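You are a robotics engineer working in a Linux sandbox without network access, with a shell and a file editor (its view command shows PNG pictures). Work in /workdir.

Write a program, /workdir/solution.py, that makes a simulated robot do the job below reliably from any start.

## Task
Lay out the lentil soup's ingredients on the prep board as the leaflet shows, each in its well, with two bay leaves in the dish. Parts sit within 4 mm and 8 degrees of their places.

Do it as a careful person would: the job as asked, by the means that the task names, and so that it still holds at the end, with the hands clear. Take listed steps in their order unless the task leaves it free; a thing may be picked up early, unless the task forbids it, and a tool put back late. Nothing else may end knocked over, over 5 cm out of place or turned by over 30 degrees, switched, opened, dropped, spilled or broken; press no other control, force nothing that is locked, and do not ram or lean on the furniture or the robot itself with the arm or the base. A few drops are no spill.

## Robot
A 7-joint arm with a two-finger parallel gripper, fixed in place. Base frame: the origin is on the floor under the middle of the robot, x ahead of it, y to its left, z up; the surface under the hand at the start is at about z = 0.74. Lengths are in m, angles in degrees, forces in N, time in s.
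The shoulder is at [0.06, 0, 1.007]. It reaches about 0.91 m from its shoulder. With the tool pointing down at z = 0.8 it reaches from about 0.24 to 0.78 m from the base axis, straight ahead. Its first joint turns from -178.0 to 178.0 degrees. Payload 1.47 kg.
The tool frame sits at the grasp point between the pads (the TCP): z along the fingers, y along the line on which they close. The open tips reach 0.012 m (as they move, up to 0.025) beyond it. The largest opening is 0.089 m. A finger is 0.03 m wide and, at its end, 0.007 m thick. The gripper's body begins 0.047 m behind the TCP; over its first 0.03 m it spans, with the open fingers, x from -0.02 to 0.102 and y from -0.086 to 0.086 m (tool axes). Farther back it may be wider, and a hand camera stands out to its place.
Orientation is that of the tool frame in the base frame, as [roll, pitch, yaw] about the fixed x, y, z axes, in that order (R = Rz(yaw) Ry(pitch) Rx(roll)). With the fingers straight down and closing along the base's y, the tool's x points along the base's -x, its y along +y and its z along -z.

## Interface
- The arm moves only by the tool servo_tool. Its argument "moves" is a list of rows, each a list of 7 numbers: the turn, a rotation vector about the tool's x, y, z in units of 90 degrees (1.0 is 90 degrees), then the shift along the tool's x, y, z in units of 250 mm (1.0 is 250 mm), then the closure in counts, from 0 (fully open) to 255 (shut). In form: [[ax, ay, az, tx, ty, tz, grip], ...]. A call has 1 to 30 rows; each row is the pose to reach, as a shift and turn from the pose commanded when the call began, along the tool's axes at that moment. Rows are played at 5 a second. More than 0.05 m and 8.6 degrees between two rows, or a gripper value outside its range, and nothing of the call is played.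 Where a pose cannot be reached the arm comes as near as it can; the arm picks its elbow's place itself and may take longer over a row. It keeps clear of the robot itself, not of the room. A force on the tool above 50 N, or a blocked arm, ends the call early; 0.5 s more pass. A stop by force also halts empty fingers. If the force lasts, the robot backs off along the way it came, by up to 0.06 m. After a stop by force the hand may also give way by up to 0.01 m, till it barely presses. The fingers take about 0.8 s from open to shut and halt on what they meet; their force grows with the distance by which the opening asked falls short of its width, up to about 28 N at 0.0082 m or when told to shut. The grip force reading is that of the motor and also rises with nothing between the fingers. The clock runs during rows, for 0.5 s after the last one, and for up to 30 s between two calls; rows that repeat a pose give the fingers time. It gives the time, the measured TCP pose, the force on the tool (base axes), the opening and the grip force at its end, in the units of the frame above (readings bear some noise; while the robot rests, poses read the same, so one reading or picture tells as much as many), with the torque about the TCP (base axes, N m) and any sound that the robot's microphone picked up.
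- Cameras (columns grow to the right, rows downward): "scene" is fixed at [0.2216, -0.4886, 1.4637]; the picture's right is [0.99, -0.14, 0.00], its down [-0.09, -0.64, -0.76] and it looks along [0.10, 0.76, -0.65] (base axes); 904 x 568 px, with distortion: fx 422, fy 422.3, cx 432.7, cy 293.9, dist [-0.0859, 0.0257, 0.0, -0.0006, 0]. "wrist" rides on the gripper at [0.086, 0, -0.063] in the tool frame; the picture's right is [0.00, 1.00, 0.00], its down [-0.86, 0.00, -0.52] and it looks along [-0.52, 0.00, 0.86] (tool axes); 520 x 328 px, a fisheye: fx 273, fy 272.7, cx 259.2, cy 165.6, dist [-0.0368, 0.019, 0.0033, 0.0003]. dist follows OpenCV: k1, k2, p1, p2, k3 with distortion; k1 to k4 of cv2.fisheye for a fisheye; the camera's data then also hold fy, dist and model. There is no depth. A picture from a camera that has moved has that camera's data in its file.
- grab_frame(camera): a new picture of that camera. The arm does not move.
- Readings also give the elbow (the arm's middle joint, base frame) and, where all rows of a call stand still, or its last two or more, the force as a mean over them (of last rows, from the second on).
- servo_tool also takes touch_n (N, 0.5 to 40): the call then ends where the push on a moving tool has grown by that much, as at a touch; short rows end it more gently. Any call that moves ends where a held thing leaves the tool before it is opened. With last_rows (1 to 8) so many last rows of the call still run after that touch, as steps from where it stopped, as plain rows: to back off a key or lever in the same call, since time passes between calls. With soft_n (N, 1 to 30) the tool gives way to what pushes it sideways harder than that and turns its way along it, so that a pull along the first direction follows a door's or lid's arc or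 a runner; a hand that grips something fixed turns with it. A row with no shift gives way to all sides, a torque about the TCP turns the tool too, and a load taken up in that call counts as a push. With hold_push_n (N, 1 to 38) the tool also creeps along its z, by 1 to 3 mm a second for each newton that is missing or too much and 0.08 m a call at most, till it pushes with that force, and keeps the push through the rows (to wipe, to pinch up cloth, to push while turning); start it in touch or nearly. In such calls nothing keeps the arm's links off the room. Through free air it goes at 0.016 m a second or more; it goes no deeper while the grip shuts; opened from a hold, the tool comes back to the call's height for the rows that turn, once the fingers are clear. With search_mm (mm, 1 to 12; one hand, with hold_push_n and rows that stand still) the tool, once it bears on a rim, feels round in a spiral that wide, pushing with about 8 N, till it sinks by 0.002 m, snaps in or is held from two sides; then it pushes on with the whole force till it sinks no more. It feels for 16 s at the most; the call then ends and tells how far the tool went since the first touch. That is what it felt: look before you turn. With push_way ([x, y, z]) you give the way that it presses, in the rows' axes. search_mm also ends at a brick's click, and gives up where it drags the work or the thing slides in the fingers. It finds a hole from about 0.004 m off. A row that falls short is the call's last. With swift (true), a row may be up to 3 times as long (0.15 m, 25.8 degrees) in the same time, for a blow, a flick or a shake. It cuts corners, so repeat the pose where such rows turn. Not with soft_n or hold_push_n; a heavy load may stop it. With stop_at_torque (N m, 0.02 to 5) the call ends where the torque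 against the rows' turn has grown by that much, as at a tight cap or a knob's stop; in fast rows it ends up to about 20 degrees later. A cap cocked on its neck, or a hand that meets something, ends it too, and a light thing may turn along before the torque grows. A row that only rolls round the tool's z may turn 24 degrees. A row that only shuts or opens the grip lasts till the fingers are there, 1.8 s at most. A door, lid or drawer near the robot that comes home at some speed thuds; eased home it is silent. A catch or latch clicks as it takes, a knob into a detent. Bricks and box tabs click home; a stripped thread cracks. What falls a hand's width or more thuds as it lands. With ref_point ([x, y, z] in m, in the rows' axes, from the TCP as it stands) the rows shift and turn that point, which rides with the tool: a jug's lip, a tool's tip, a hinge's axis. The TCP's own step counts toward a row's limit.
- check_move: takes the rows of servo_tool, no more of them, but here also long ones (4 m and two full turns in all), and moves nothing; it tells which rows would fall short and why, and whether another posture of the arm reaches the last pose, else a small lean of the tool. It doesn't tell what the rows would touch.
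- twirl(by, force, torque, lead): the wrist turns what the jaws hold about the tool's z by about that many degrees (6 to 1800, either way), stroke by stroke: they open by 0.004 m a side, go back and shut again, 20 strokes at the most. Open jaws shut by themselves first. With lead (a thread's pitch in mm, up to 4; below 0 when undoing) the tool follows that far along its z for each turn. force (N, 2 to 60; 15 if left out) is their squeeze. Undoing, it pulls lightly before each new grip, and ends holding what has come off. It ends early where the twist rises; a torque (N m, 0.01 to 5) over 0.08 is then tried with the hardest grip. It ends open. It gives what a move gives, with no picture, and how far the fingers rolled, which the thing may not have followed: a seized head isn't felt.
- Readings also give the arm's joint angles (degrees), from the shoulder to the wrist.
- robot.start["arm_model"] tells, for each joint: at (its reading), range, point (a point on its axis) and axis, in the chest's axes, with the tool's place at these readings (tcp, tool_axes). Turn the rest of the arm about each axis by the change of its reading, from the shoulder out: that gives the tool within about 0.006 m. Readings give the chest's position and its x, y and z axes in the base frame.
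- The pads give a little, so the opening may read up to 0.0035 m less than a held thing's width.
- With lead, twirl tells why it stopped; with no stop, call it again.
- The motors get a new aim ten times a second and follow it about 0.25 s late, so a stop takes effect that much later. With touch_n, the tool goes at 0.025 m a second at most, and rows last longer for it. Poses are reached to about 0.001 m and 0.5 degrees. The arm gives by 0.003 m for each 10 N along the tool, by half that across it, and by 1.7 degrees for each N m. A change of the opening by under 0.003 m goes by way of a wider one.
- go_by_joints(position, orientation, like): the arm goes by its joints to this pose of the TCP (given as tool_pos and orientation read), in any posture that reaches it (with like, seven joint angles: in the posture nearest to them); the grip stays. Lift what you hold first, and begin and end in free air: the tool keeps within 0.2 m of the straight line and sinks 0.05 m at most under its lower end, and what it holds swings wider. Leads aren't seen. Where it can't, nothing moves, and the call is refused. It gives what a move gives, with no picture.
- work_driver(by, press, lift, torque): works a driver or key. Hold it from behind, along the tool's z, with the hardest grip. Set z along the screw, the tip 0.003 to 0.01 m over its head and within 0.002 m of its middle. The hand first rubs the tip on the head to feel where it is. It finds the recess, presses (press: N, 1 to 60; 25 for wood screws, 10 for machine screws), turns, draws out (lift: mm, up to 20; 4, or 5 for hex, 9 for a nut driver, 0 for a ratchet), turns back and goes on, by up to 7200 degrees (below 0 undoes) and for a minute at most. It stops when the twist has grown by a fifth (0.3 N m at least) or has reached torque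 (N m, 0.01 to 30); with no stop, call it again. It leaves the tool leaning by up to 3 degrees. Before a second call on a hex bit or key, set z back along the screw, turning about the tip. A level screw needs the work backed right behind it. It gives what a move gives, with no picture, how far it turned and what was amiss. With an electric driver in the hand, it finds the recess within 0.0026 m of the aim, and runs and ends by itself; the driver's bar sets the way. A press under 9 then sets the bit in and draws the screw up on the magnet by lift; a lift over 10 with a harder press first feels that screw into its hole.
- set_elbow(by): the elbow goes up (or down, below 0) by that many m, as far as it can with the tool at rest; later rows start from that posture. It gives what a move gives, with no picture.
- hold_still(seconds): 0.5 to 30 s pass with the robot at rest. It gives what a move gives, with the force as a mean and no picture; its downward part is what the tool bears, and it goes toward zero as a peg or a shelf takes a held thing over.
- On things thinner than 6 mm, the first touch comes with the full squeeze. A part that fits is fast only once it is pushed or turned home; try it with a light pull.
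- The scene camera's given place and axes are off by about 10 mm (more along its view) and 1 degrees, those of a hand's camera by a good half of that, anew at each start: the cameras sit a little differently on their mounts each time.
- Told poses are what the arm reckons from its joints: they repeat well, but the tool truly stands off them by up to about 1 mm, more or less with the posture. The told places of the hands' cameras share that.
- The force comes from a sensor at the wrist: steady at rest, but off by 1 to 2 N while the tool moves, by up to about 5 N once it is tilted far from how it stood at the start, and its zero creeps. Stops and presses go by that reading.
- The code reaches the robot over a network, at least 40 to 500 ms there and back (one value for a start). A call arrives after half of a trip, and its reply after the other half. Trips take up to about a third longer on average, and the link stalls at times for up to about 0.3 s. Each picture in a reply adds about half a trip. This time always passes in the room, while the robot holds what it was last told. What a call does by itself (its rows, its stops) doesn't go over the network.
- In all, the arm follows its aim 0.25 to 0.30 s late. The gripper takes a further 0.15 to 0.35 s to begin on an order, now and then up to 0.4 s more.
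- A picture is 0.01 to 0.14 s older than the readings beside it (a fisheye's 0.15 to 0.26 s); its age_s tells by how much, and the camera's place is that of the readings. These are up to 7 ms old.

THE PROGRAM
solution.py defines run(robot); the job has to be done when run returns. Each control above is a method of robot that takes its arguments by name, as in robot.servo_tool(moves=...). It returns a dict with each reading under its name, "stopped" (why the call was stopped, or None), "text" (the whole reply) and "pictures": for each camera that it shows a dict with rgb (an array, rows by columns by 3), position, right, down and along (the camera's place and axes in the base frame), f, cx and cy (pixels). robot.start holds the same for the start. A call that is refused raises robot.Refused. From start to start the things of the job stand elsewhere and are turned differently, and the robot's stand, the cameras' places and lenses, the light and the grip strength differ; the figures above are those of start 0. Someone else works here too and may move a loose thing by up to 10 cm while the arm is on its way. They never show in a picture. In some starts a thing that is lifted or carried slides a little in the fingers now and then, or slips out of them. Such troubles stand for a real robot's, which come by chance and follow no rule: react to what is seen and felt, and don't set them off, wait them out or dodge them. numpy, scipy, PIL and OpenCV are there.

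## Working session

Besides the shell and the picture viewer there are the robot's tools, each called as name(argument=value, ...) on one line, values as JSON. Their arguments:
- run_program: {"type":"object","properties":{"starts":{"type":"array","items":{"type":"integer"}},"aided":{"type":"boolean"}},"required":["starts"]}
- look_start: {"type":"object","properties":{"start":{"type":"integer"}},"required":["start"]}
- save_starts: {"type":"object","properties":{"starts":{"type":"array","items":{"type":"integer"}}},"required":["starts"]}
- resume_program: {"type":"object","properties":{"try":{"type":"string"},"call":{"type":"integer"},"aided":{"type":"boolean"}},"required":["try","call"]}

Start 0 reads:
clock: 0.0
tool_pos: [0.2615, 0.3127, 1.0555]
orientation: [-180.0, 0.0, -180.0]
wrist_force: [0.0, 0.0, 0.0]
torque: [0.0, 0.0, 0.0]
gripper_width: 0.0887
grip_force: 0.0
joint angles: [57.2, -20.8, 0.0, 123.1, 0.0, 77.7, -122.8]
elbow: [0.03, -0.0459, 1.2999]
chest position: [-0.0001, -0.0, 1.007]
chest axes: [[1.0, -0.0004, 0.0], [0.0004, 1.0, 0.0], [0.0, 0.0, 1.0]]
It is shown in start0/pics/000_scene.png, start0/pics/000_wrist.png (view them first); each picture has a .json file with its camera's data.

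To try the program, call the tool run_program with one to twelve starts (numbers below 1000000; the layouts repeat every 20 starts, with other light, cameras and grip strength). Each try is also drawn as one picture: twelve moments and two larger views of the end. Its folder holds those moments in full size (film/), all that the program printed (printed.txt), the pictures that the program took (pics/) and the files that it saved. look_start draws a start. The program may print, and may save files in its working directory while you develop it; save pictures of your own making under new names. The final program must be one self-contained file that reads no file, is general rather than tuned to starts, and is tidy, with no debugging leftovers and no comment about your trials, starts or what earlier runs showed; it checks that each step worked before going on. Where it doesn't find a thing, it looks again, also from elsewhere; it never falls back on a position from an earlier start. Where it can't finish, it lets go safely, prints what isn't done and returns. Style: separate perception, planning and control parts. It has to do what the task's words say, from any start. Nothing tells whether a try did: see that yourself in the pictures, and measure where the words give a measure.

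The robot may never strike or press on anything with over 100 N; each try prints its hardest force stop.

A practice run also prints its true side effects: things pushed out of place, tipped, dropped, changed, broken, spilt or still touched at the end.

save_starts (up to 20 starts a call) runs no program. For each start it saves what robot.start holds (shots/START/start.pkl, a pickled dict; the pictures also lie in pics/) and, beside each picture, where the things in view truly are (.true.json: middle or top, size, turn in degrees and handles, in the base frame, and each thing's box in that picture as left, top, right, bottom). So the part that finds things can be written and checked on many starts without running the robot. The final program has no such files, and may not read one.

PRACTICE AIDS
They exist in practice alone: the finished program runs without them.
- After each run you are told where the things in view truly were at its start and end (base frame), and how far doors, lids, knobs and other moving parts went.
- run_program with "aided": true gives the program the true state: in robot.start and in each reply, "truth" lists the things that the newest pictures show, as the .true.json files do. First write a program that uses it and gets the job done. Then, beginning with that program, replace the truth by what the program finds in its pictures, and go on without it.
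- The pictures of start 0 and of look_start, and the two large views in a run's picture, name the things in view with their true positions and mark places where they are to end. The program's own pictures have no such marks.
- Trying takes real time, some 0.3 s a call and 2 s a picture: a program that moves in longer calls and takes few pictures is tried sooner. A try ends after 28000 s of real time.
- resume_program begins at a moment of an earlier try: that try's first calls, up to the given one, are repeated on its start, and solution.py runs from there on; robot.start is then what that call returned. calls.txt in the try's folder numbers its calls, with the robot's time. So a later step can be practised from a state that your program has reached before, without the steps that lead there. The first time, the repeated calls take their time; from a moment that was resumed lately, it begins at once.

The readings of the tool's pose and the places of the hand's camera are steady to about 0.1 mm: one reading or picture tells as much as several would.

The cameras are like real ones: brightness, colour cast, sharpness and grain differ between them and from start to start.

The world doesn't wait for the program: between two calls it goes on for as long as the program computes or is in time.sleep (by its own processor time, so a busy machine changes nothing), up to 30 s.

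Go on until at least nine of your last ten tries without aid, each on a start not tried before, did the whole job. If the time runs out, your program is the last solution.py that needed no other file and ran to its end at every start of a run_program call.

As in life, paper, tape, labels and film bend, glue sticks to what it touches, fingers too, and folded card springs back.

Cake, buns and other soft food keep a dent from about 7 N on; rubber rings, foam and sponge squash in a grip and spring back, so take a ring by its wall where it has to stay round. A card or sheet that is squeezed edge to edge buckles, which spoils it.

```bash
cd /workdir; ls -laR . | head -50; cat start0/pics/*.json; nproc; free -g; python3 -c "import cv2, scipy, numpy; print(cv2.__version__, scipy.__version__, numpy.__version__)"
```

```text
.:
total 16
drwxr-xr-x  4 agent agent 4096 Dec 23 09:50 .
drwxr-xr-x 22 root  root  4096 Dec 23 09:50 ..
drwxr-xr-x  2 agent agent 4096 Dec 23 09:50 pics
drwxr-xr-x  3 agent agent 4096 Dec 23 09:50 start0

./pics:
total 8
drwxr-xr-x 2 agent agent 4096 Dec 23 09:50 .
drwxr-xr-x 4 agent agent 4096 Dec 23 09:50 ..

./start0:
total 12
drwxr-xr-x 3 agent agent 4096 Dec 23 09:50 .
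drwxr-xr-x 4 agent agent 4096 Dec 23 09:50 ..
drwxr-xr-x 2 agent agent 4096 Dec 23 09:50 pics

./start0/pics:
total 1024
drwxr-xr-x 2 agent agent   4096 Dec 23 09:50 .
drwxr-xr-x 3 agent agent   4096 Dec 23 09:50 ..
-rw-r--r-- 1 agent agent    274 Jan  1  1970 000_scene.json
-rw-r--r-- 1 agent agent 785267 Jan  1  1970 000_scene.png
-rw-r--r-- 1 agent agent    269 Jan  1  1970 000_wrist.json
-rw-r--r-- 1 agent agent 245237 Jan  1  1970 000_wrist.png
{"position": [0.2216, -0.4886, 1.4637], "right": [0.9906, -0.1368, 0.0], "down": [-0.0884, -0.6401, -0.7632], "along": [0.1044, 0.756, -0.6462], "f": 422.0, "cx": 432.7, "cy": 293.9, "fy": 422.3, "dist": [-0.0859, 0.0257, 0.0, -0.0006, 0], "model": "radial", "age_s": 0.109}{"position": [0.1754, 0.3125, 1.118], "right": [0.002, 1.0, 0.0012], "down": [0.8561, -0.0023, 0.5168], "along": [0.5168, -0.0001, -0.8561], "f": 273.0, "cx": 259.2, "cy": 165.6, "fy": 272.7, "dist": [-0.0368, 0.019, 0.0033, 0.0003], "model": "fisheye", "age_s": 0.179}2
               total        used        free      shared  buff/cache   available
Mem:               3           0           3           0           0           3
Swap:              0           0           0
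4.12.0 1.16.1 2.3.5
```

View /workdir/start0/pics/000_scene.png

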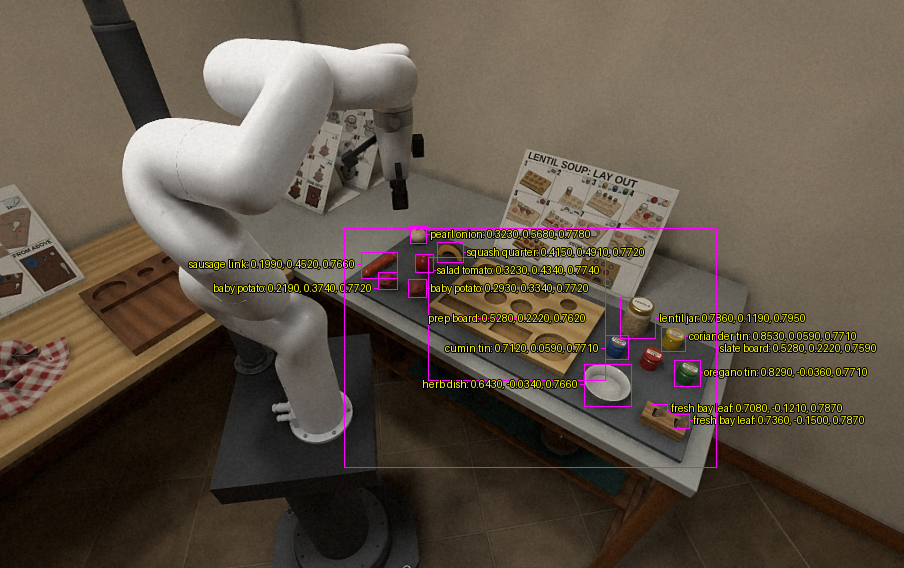

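View /workdir/start0/pics/000_wrist.png

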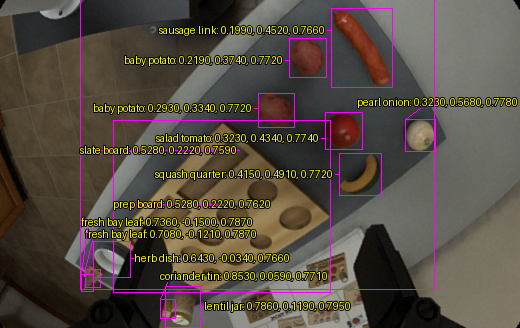

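save_starts(starts=[0,1,2,3,4,5,6,7,8,9,10,11,12,13,14,15,16,17,18,19])

```text
shots/0: start.pkl, pics/000_scene.true.json, pics/000_wrist.true.json
shots/1: start.pkl, pics/000_scene.true.json, pics/000_wrist.true.json
shots/2: start.pkl, pics/000_scene.true.json, pics/000_wrist.true.json
shots/3: start.pkl, pics/000_scene.true.json, pics/000_wrist.true.json
shots/4: start.pkl, pics/000_scene.true.json, pics/000_wrist.true.json
shots/5: start.pkl, pics/000_scene.true.json, pics/000_wrist.true.json
shots/6: start.pkl, pics/000_scene.true.json, pics/000_wrist.true.json
shots/7: start.pkl, pics/000_scene.true.json, pics/000_wrist.true.json
shots/8: start.pkl, pics/000_scene.true.json, pics/000_wrist.true.json
shots/9: start.pkl, pics/000_scene.true.json, pics/000_wrist.true.json
shots/10: start.pkl, pics/000_scene.true.json, pics/000_wrist.true.json
shots/11: start.pkl, pics/000_scene.true.json, pics/000_wrist.true.json
shots/12: start.pkl, pics/000_scene.true.json, pics/000_wrist.true.json
shots/13: start.pkl, pics/000_scene.true.json, pics/000_wrist.true.json
shots/14: start.pkl, pics/000_scene.true.json, pics/000_wrist.true.json
shots/15: start.pkl, pics/000_scene.true.json, pics/000_wrist.true.json
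shots/16: start.pkl, pics/000_scene.true.json, pics/000_wrist.true.json
shots/17: start.pkl, pics/000_scene.true.json, pics/000_wrist.true.json
shots/18: start.pkl, pics/000_scene.true.json, pics/000_wrist.true.json
shots/19: start.pkl, pics/000_scene.true.json, pics/000_wrist.true.json
```

```bash
cd /workdir; ls -R shots/0; cat shots/0/pics/000_scene.true.json; echo; python3 -c "
import pickle
d=pickle.load(open('shots/0/start.pkl','rb'))
for k,v in d.items():
    if k=='pictures':
        for c,p in v.items():
            print(c,{kk:(vv.shape if hasattr(vv,'shape') else vv) for kk,vv in p.items()})
    else: print(k,v)
"
```

```text
shots/0:
pics
start.pkl

shots/0/pics:
000_scene.json
000_scene.png
000_scene.true.json
000_wrist.json
000_wrist.png
000_wrist.true.json
{"time_s": 0.0, "things": [{"name": "prep board", "centre": [0.528, 0.222, 0.762], "size": [0.36, 0.25, 0.02], "yaw": -45.0, "tilt": 0, "foot_top_z": [0.752, 0.772], "box": [428, 257, 605, 380]}, {"name": "sausage link", "centre": [0.199, 0.452, 0.766], "size": [0.122, 0.033, 0.028], "yaw": 41.0, "tilt": 0, "foot_top_z": [0.752, 0.781], "box": [361, 252, 397, 278]}, {"name": "squash quarter", "centre": [0.415, 0.491, 0.772], "size": [0.082, 0.042, 0.04], "yaw": -37.0, "tilt": 0, "foot_top_z": [0.752, 0.792], "box": [437, 242, 463, 262]}, {"name": "baby potato", "centre": [0.219, 0.374, 0.772], "size": [0.051, 0.043, 0.04], "yaw": 25.0, "tilt": 5, "foot_top_z": [0.75, 0.794], "box": [378, 272, 397, 289]}, {"name": "baby potato", "centre": [0.293, 0.334, 0.772], "size": [0.051, 0.043, 0.04], "yaw": 60.0, "tilt": 5, "foot_top_z": [0.75, 0.794], "box": [408, 279, 426, 297]}, {"name": "pearl onion", "centre": [0.323, 0.568, 0.778], "size": [0.05, 0.05, 0.052], "yaw": -25.0, "tilt": 0, "foot_top_z": [0.752,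 0.804], "box": [410, 226, 426, 243]}, {"name": "salad tomato", "centre": [0.323, 0.434, 0.774], "size": [0.052, 0.052, 0.043], "yaw": -45.0, "tilt": 0, "foot_top_z": [0.752, 0.795], "box": [415, 254, 433, 272]}, {"name": "lentil jar", "centre": [0.786, 0.119, 0.795], "size": [0.056, 0.056, 0.086], "yaw": -45.0, "tilt": 0, "foot_top_z": [0.752, 0.837], "box": [620, 297, 655, 338]}, {"name": "oregano tin", "centre": [0.829, -0.036, 0.771], "size": [0.04, 0.04, 0.038], "yaw": -45.0, "tilt": 0, "foot_top_z": [0.752, 0.79], "box": [674, 360, 700, 386]}, {"name": "cumin tin", "centre": [0.712, 0.059, 0.771], "size": [0.04, 0.04, 0.038], "yaw": -45.0, "tilt": 0, "foot_top_z": [0.752, 0.79], "box": [605, 335, 628, 359]}, {"name": "coriander tin", "centre": [0.853, 0.059, 0.771], "size": [0.04, 0.04, 0.038], "yaw": -45.0, "tilt": 0, "foot_top_z": [0.752, 0.79], "box": [661, 327, 685, 351]}, {"name": "herb dish", "centre": [0.643, -0.034, 0.766], "size": [0.094, 0.094, 0.029], "yaw": -45.0, "tilt": 0, "foot_top_z": [0.752, 0.781], "box": [584, 364, 631, 406]}, {"name": "fresh bay leaf", "centre": [0.708, -0.121, 0.787], "size": [0.06, 0.021, 0.003], "yaw": -50.0, "tilt": 78, "foot_top_z": [0.757, 0.817], "box": [651, 404, 667, 417]}, {"name": "fresh bay leaf", "centre": [0.736, -0.15, 0.787], "size": [0.06, 0.021, 0.003], "yaw": -50.0, "tilt": 78, "foot_top_z": [0.757, 0.817], "box": [673, 414, 689, 428]}, {"name": "slate board", "centre": [0.528, 0.222, 0.759], "size": [0.88, 0.34, 0.038], "yaw": -45.0, "tilt": 0, "foot_top_z": [0.74, 0.778], "box": [344, 228, 716, 467]}]}
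stopped None
text clock: 0.0
tool_pos: [0.2615, 0.3127, 1.0555]
orientation: [-180.0, 0.0, -180.0]
wrist_force: [0.0, 0.0, 0.0]
torque: [0.0, 0.0, 0.0]
gripper_width: 0.0887
grip_force: 0.0
joint angles: [57.2, -20.8, 0.0, 123.1, 0.0, 77.7, -122.8]
elbow: [0.03, -0.0459, 1.2999]
chest position: [-0.0001, -0.0, 1.007]
chest axes: [[1.0, -0.0004, 0.0], [0.0004, 1.0, 0.0], [0.0, 0.0, 1.0]]
clock 0.0
tool_pos [0.2615, 0.3127, 1.0555]
orientation [-180.0, 0.0, -180.0]
wrist_force [0.0, 0.0, 0.0]
torque [0.0, 0.0, 0.0]
gripper_width 0.0887
grip_force 0.0
joint angles [57.2, -20.8, 0.0, 123.1, 0.0, 77.7, -122.8]
elbow [0.03, -0.0459, 1.2999]
chest position [-0.0001, -0.0, 1.007]
chest axes [[1.0, -0.0004, 0.0], [0.0004, 1.0, 0.0], [0.0, 0.0, 1.0]]
scene {'position': (3,), 'right': (3,), 'down': (3,), 'along': (3,), 'f': 422.0, 'cx': 432.7, 'cy': 293.9, 'fy': 422.3, 'dist': (5,), 'model': 'radial', 'age_s': 0.109, 'rgb': (568, 904, 3)}
wrist {'position': (3,), 'right': (3,), 'down': (3,), 'along': (3,), 'f': 273.0, 'cx': 259.2, 'cy': 165.6, 'fy': 272.7, 'dist': (4,), 'model': 'fisheye', 'age_s': 0.179, 'rgb': (328, 520, 3)}
arm_model {'at': [57.21, -20.84, 0.04, 123.13, 0.0, 77.68, -122.76], 'range': [[-175.0, 175.0], [-116.0, 118.0], [-175.0, 175.0], [-3.0, 181.0], [-175.0, 175.0], [-95.0, 178.0], [-175.0, 175.0]], 'point': [[0.06, 0.0, 0.0], [0.06, 0.0, 0.0], [0.0036, -0.0876, 0.2738], [0.0301, -0.0464, 0.2925], [0.22, 0.249, 0.2953], [0.22, 0.249, 0.2953], [0.2612, 0.3129, 0.1984]], 'axis': [[0.0, 0.0, 1.0], [-0.8407, 0.5416, 0.0], [-0.1927, -0.2991, 0.9346], [-0.841, 0.541, -0.0003], [0.5286, 0.8217, -0.2129], [-0.841, 0.541, -0.0003], [0.0005, 0.0003, -1.0]], 'slides': [False, False, False, False, False, False, False], 'tcp': [0.2613, 0.313, 0.0486], 'tool_axes': [[-1.0, -0.0002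, -0.0005], [-0.0002, 1.0, 0.0003], [0.0005, 0.0003, -1.0]]}
```

```bash
cd /workdir; mkdir -p v; python3 -c "
import pickle,cv2,numpy as np
for g in range(5):
    ims=[]
    for s in range(g*4,g*4+4):
        d=pickle.load(open(f'shots/{s}/start.pkl','rb'))
        im=d['pictures']['scene']['rgb'][:,:,::-1].copy()
        cv2.putText(im,str(s),(10,30),0,1,(0,255,255),2)
        ims.append(im)
    print([i.shape for i in ims])
    ims=[cv2.resize(i,(904,568)) for i in ims]
    cv2.imwrite(f'v/sc{g}.png',np.vstack([np.hstack(ims[:2]),np.hstack(ims[2:])]))
d=pickle.load(open(f'shots/0/start.pkl','rb'))
im=d['pictures']['scene']['rgb'][:,:,::-1]
cv2.imwrite('v/a.png',cv2.resize(im[130:480,340:760],None,fx=4,fy=4,interpolation=cv2.INTER_CUBIC))
"
python3 -c "
import json,pickle
for s in range(20):
    d=pickle.load(open(f'/workdir/shots/{s}/start.pkl','rb'))
    print('---',s,d['tool_pos'],d['orientation'],d['joint angles'],d['chest position'],d['pictures']['scene']['position'],d['pictures']['scene']['f'],d['pictures']['wrist']['f'],d['gripper_width'])
    T={}
    for c in ['scene','wrist']:
        for t in json.load(open(f'/workdir/shots/{s}/pics/000_{c}.true.json'))['things']:
            T[(t['name'],tuple(t['centre']))]=t
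    for k,t in sorted(T.items()):
        print('  ',t['name'],t['centre'],t['size'],t['yaw'],t['tilt'])
" | head -150
```

```text
[(568, 904, 3), (568, 904, 3), (568, 904, 3), (568, 904, 3)]
[(568, 904, 3), (568, 904, 3), (568, 904, 3), (568, 904, 3)]
[(568, 904, 3), (568, 904, 3), (568, 904, 3), (568, 904, 3)]
[(568, 904, 3), (568, 904, 3), (568, 904, 3), (568, 904, 3)]
[(568, 904, 3), (568, 904, 3), (568, 904, 3), (568, 904, 3)]
--- 0 [0.2615, 0.3127, 1.0555] [-180.0, 0.0, -180.0] [57.2, -20.8, 0.0, 123.1, 0.0, 77.7, -122.8] [-0.0001, -0.0, 1.007] [ 0.2216 -0.4886  1.4637] 422.0 273.0 0.0887
   baby potato [0.219, 0.374, 0.772] [0.051, 0.043, 0.04] 25.0 5
   baby potato [0.293, 0.334, 0.772] [0.051, 0.043, 0.04] 60.0 5
   coriander tin [0.853, 0.059, 0.771] [0.04, 0.04, 0.038] -45.0 0
   cumin tin [0.712, 0.059, 0.771] [0.04, 0.04, 0.038] -45.0 0
   fresh bay leaf [0.708, -0.121, 0.787] [0.06, 0.021, 0.003] -50.0 78
   fresh bay leaf [0.736, -0.15, 0.787] [0.06, 0.021, 0.003] -50.0 78
   herb dish [0.643, -0.034, 0.766] [0.094, 0.094, 0.029] -45.0 0
   lentil jar [0.786, 0.119, 0.795] [0.056, 0.056, 0.086] -45.0 0
   oregano tin [0.829, -0.036, 0.771] [0.04, 0.04, 0.038] -45.0 0
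   pearl onion [0.323, 0.568, 0.778] [0.05, 0.05, 0.052] -25.0 0
   prep board [0.528, 0.222, 0.762] [0.36, 0.25, 0.02] -45.0 0
   salad tomato [0.323, 0.434, 0.774] [0.052, 0.052, 0.043] -45.0 0
   sausage link [0.199, 0.452, 0.766] [0.122, 0.033, 0.028] 41.0 0
   slate board [0.528, 0.222, 0.759] [0.88, 0.34, 0.038] -45.0 0
   squash quarter [0.415, 0.491, 0.772] [0.082, 0.042, 0.04] -37.0 0
--- 1 [0.4578, -0.07, 1.0971] [180.0, 0.0, -180.0] [-97.5, -43.5, 58.1, 107.7, 36.1, 97.2, 137.2] [0.0001, 0.0001, 1.007] [0.403  0.6424 1.4607] 388.9 273.0 0.0887
   baby potato [0.219, 0.374, 0.772] [0.051, 0.043, 0.04] 25.0 5
   baby potato [0.293, 0.334, 0.772] [0.051, 0.043, 0.04] 60.0 5
   coriander tin [0.853, 0.059, 0.771] [0.04, 0.04, 0.038] -45.0 0
   cumin tin [0.712, 0.059, 0.771] [0.04, 0.04, 0.038] -45.0 0
   fresh bay leaf [0.708, -0.121, 0.787] [0.06, 0.021, 0.003] -50.0 78
   fresh bay leaf [0.736, -0.15, 0.787] [0.06, 0.021, 0.003] -50.0 78
   herb dish [0.643, -0.034, 0.766] [0.094, 0.094, 0.029] -45.0 0
   lentil jar [0.786, 0.119, 0.795] [0.056, 0.056, 0.086] -45.0 0
   oregano tin [0.829, -0.036, 0.771] [0.04, 0.04, 0.038] -45.0 0
   pearl onion [0.323, 0.568, 0.778] [0.05, 0.05, 0.052] -25.0 0
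   prep board [0.528, 0.222, 0.762] [0.36, 0.25, 0.02] -45.0 0
   salad tomato [0.323, 0.434, 0.774] [0.052, 0.052, 0.043] -45.0 0
   sausage link [0.199, 0.452, 0.766] [0.122, 0.033, 0.028] 41.0 0
   squash quarter [0.415, 0.491, 0.772] [0.082, 0.042, 0.04] -37.0 0
--- 2 [0.2589, 0.4005, 1.0685] [-180.0, 0.0, 179.9] [62.1, -6.3, 1.4, 107.2, 0.2, 79.1, -116.5] [0.0001, -0.0, 1.0069] [0.3967 0.4956 1.2994] 395.8 273.0 0.0888
   baby potato [0.227, 0.368, 0.772] [0.051, 0.043, 0.04] 26.0 5
   baby potato [0.302, 0.329, 0.772] [0.051, 0.043, 0.04] 61.0 5
   coriander tin [0.867, 0.063, 0.771] [0.04, 0.04, 0.038] -44.0 0
   cumin tin [0.725, 0.061, 0.771] [0.04, 0.04, 0.038] -44.0 0
   fresh bay leaf [0.724, -0.12, 0.787] [0.06, 0.021, 0.003] -49.0 78
   fresh bay leaf [0.752, -0.148, 0.787] [0.06, 0.021, 0.003] -49.0 78
   herb dish [0.657, -0.034, 0.766] [0.094, 0.094, 0.029] -44.0 0
   lentil jar [0.799, 0.122, 0.795] [0.056, 0.056, 0.086] -44.0 0
   oregano tin [0.843, -0.033, 0.771] [0.04, 0.04, 0.038] -44.0 0
   pearl onion [0.329, 0.564, 0.778] [0.05, 0.05, 0.052] -24.0 0
   prep board [0.539, 0.221, 0.762] [0.36, 0.25, 0.02] -44.0 0
   salad tomato [0.331, 0.43, 0.774] [0.052, 0.052, 0.043] -44.0 0
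   sausage link [0.207, 0.446, 0.766] [0.122, 0.033, 0.028] 42.0 0
   squash quarter [0.422, 0.488, 0.772] [0.082, 0.042, 0.04] -36.0 0
--- 3 [0.3842, -0.0773, 1.0918] [-180.0, 0.0, 180.0] [-34.6, -29.3, 15.6, 122.6, 7.6, 85.8, 158.5] [0.0, -0.0002, 1.0072] [0.4025 0.4947 1.2996] 341.9 273.0 0.0888
   baby potato [0.219, 0.374, 0.772] [0.051, 0.043, 0.04] 25.0 5
   baby potato [0.293, 0.334, 0.772] [0.051, 0.043, 0.04] 60.0 5
   coriander tin [0.853, 0.059, 0.771] [0.04, 0.04, 0.038] -45.0 0
   cumin tin [0.712, 0.059, 0.771] [0.04, 0.04, 0.038] -45.0 0
   fresh bay leaf [0.708, -0.121, 0.787] [0.06, 0.021, 0.003] -50.0 78
   fresh bay leaf [0.736, -0.15, 0.787] [0.06, 0.021, 0.003] -50.0 78
   herb dish [0.643, -0.034, 0.766] [0.094, 0.094, 0.029] -45.0 0
   lentil jar [0.786, 0.119, 0.795] [0.056, 0.056, 0.086] -45.0 0
   oregano tin [0.829, -0.036, 0.771] [0.04, 0.04, 0.038] -45.0 0
   pearl onion [0.323, 0.568, 0.778] [0.05, 0.05, 0.052] -25.0 0
   prep board [0.528, 0.222, 0.762] [0.36, 0.25, 0.02] -45.0 0
   salad tomato [0.323, 0.434, 0.774] [0.052, 0.052, 0.043] -45.0 0
   sausage link [0.199, 0.452, 0.766] [0.122, 0.033, 0.028] 41.0 0
   squash quarter [0.415, 0.491, 0.772] [0.082, 0.042, 0.04] -37.0 0
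--- 4 [0.4058, 0.3467, 1.0888] [-179.8, 0.0, -180.0] [43.7, 2.5, 1.5, 94.0, -0.2, 83.6, -134.8] [-0.0, 0.0001, 1.007] [0.3985 0.6438 1.4598] 459.5 273.0 0.0888
   baby potato [0.218, 0.374, 0.772] [0.051, 0.043, 0.04] 25.0 5
   baby potato [0.293, 0.334, 0.772] [0.051, 0.043, 0.04] 60.0 5
   coriander tin [0.853, 0.059, 0.771] [0.04, 0.04, 0.038] -45.0 0
   cumin tin [0.712, 0.059, 0.771] [0.04, 0.04, 0.038] -45.0 0
   fresh bay leaf [0.708, -0.121, 0.787] [0.06, 0.021, 0.003] -50.0 78
   fresh bay leaf [0.736, -0.149, 0.787] [0.06, 0.021, 0.003] -50.0 78
   herb dish [0.643, -0.034, 0.766] [0.094, 0.094, 0.029] -45.0 0
   lentil jar [0.786, 0.119, 0.795] [0.056, 0.056, 0.086] -45.0 0
   oregano tin [0.829, -0.036, 0.771] [0.04, 0.04, 0.038] -45.0 0
   pearl onion [0.323, 0.568, 0.778] [0.05, 0.05, 0.052] -25.0 0
   prep board [0.528, 0.222, 0.762] [0.36, 0.25, 0.02] -45.0 0
   recipe leaflet [0.753, 0.425, 0.873] [0.42, 0.193, 0.265] -46.0 0
   salad tomato [0.323, 0.434, 0.774] [0.052, 0.052, 0.043] -45.0 0
   sausage link [0.199, 0.452, 0.766] [0.122, 0.033, 0.028] 41.0 0
   slate board [0.528, 0.222, 0.759] [0.88, 0.34, 0.038] -45.0 0
   squash quarter [0.415, 0.491, 0.772] [0.082, 0.042, 0.04] -37.0 0
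--- 5 [0.403, 0.0956, 1.0327] [-180.0, 0.0, 179.8] [68.6, -34.2, -41.5, 128.3, -22.2, 79.5, -143.1] [-0.0, 0.0001, 1.0071] [0.2214 0.4942 1.4596] 456.7 273.0 0.0889
   baby potato [0.223, 0.377, 0.772] [0.051, 0.043, 0.04] 25.0 5
   baby potato [0.298, 0.337, 0.772] [0.051, 0.043, 0.04] 60.0 5
   coriander tin [0.857, 0.061, 0.771] [0.04, 0.04, 0.038] -45.0 0
   cumin tin [0.716, 0.061, 0.771] [0.04, 0.04, 0.038] -45.0 0
   fresh bay leaf [0.712, -0.119, 0.787] [0.06, 0.021, 0.003] -50.0 78
   fresh bay leaf [0.74, -0.147, 0.787] [0.06, 0.021, 0.003] -50.0 78
   herb dish [0.647, -0.032, 0.766] [0.094, 0.094, 0.029] -45.0 0
   lentil jar [0.79, 0.121, 0.795] [0.056, 0.056, 0.086] -45.0 0
   oregano tin [0.833, -0.034, 0.771] [0.04, 0.04, 0.038] -45.0 0
   pearl onion [0.328, 0.571, 0.778] [0.05, 0.05, 0.052] -25.0 0
   prep board [0.532, 0.224, 0.762] [0.36, 0.25, 0.02] -45.0 0
   salad tomato [0.328, 0.437, 0.774] [0.052, 0.052, 0.043] -45.0 0
   sausage link [0.204, 0.455, 0.766] [0.122, 0.033, 0.028] 41.0 0
   slate board [0.532, 0.224, 0.759] [0.88, 0.34, 0.038] -45.0 0
   squash quarter [0.42, 0.493, 0.772] [0.082, 0.042, 0.04] -37.0 0
--- 6 [0.4107, 0.0592, 1.0232] [-179.9, 0.0, -180.0] [82.3, -47.8, -52.3, 128.3, -36.0, 86.6, -136.2] [0.0001, 0.0, 1.0069] [ 0.3944 -0.6394  1.3043] 417.3 273.0 0.0888
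   baby potato [0.219, 0.374, 0.772] [0.051, 0.043, 0.04] 25.0 5
   baby potato [0.293, 0.334, 0.772] [0.051, 0.043, 0.04] 60.0 5
   coriander tin [0.853, 0.059, 0.771] [0.04, 0.04, 0.038] -45.0 0
   cumin tin [0.712, 0.059, 0.771] [0.04, 0.04, 0.038] -45.0 0
   fresh bay leaf [0.708, -0.121, 0.787] [0.06, 0.021, 0.003] -50.0 78
   fresh bay leaf [0.736, -0.15, 0.787] [0.06, 0.021, 0.003] -50.0 78
   herb dish [0.643, -0.034, 0.766] [0.094, 0.094, 0.029] -45.0 0
   lentil jar [0.786, 0.119, 0.795] [0.056, 0.056, 0.086] -45.0 0
   oregano tin [0.829, -0.036, 0.771] [0.04, 0.04, 0.038] -45.0 0
   paprika tin [0.772, 0.013, 0.771] [0.04, 0.04, 0.038] -45.0 0
   pearl onion [0.323, 0.568, 0.778] [0.05, 0.05, 0.052] -25.0 0
   prep board [0.528, 0.222, 0.762] [0.36, 0.25, 0.02] -45.0 0
   salad tomato [0.323, 0.434, 0.774] [0.052, 0.052, 0.043] -45.0 0
   sausage link [0.199, 0.452, 0.766] [0.122, 0.033, 0.028] 41.0 0
   slate board [0.528, 0.222, 0.759] [0.88, 0.34, 0.038] -45.0 0
   squash quarter [0.415, 0.491, 0.772] [0.082, 0.042, 0.04] -37.0 0
--- 7 [0.3984, 0.009, 1.0486] [180.0, 0.0, 179.9] [75.7, -52.4, -48.5, 126.6, -36.4, 93.2, -141.3] [-0.0, 0.0, 1.0069] [0.2169 0.494  1.46  ] 356.6 273.0 0.0888
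   baby potato [0.226, 0.378, 0.772] [0.051, 0.043, 0.04] 25.0 5
   baby potato [0.3, 0.339, 0.772] [0.051, 0.043, 0.04] 60.0 5
   coriander tin [0.863, 0.069, 0.771] [0.04, 0.04, 0.038] -45.0 0
   cumin tin [0.722, 0.067, 0.771] [0.04, 0.04, 0.038] -45.0 0
   fresh bay leaf [0.719, -0.113, 0.787] [0.06, 0.021, 0.003] -50.0 78
   fresh bay leaf [0.748, -0.141, 0.787] [0.06, 0.021, 0.003] -49.0 78
   herb dish [0.653, -0.026, 0.766] [0.094, 0.094, 0.029] -45.0 0
   lentil jar [0.795, 0.128, 0.795] [0.056, 0.056, 0.086] -45.0 0
   oregano tin [0.839, -0.027, 0.771] [0.04, 0.04, 0.038] -45.0 0
   pearl onion [0.328, 0.573, 0.778] [0.05, 0.05, 0.052] -25.0 0
   prep board [0.536, 0.229, 0.762] [0.36, 0.25, 0.02] -45.0 0
   salad tomato [0.33, 0.439, 0.774] [0.052, 0.052, 0.043] -45.0 0
   sausage link [0.206, 0.456, 0.766] [0.122, 0.033, 0.028] 41.0 0
   slate board [0.536, 0.229, 0.759] [0.88, 0.34, 0.038] -45.0 0
   squash quarter [0.421, 0.496, 0.772] [0.082, 0.042, 0.04] -37.0 0
--- 8 [0.1814, 0.3711, 1.0574] [-180.0, 0.0, 180.0] [68.8, -17.2, 2.6, 119.7, 0.8, 77.6, -108.8] [0.0001, -0.0001, 1.0067] [ 0.4058 -0.6405  1.4632] 452.7 273.0 0.0888
   baby potato [0.219, 0.374, 0.772] [0.051, 0.043, 0.04] 25.0 5
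   baby potato [0.293, 0.334, 0.772] [0.051, 0.043, 0.04] 60.0 5
   coriander tin [0.853, 0.059, 0.771] [0.04, 0.04, 0.038] -45.0 0
   cumin tin [0.712, 0.059, 0.771] [0.04, 0.04, 0.038] -45.0 0
   fresh bay leaf [0.708, -0.121, 0.787] [0.06, 0.021, 0.003] -50.0 78
   fresh bay leaf [0.736, -0.15, 0.787] [0.06, 0.021, 0.003] -50.0 78
   herb dish [0.643, -0.034, 0.766] [0.094, 0.094, 0.029] -45.0 0
   lentil jar [0.786, 0.119, 0.795] [0.056, 0.056, 0.086] -45.0 0
   oregano tin [0.829, -0.036, 0.771] [0.04, 0.04, 0.038] -45.0 0
   pearl onion [0.323, 0.568, 0.778] [0.05, 0.05, 0.052] -25.0 0
   prep board [0.528, 0.222, 0.762] [0.36, 0.25, 0.02] -45.0 0
   salad tomato [0.323, 0.434, 0.774] [0.052, 0.052, 0.043] -45.0 0
   sausage link [0.199, 0.452, 0.766] [0.122, 0.033, 0.028] 41.0 0
   squash quarter [0.415, 0.491, 0.772] [0.082, 0.042, 0.04] -37.0 0
--- 9 [0.3623, 0.1003, 1.0805] [-180.0, 0.0, -180.0] [61.4, -37.6, -29.9, 126.1, -17.7, 87.8, -142.3] [-0.0, -0.0001, 1.007] [0.2183 0.4939 1.4598] 409.2 273.0 0.0888
   baby potato [0.219, 0.374, 0.772] [0.051, 0.043, 0.04] 25.0 5
   baby potato [0.293, 0.334, 0.772] [0.051, 0.043, 0.04] 60.0 5
   coriander tin [0.853, 0.059, 0.771] [0.04, 0.04, 0.038] -45.0 0
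   cumin tin [0.712, 0.059, 0.771] [0.04, 0.04, 0.038] -45.0 0
   fresh bay leaf [0.708, -0.121, 0.787] [0.06, 0.021, 0.003] -50.0 78
   fresh bay leaf [0.736, -0.15, 0.787] [0.06, 0.021, 0.003] -50.0 78
   herb dish [0.643, -0.034, 0.766] [0.094, 0.094, 0.029] -45.0 0Exception ignored on flushing sys.stdout:
BrokenPipeError: [Errno 32] Broken pipe
```

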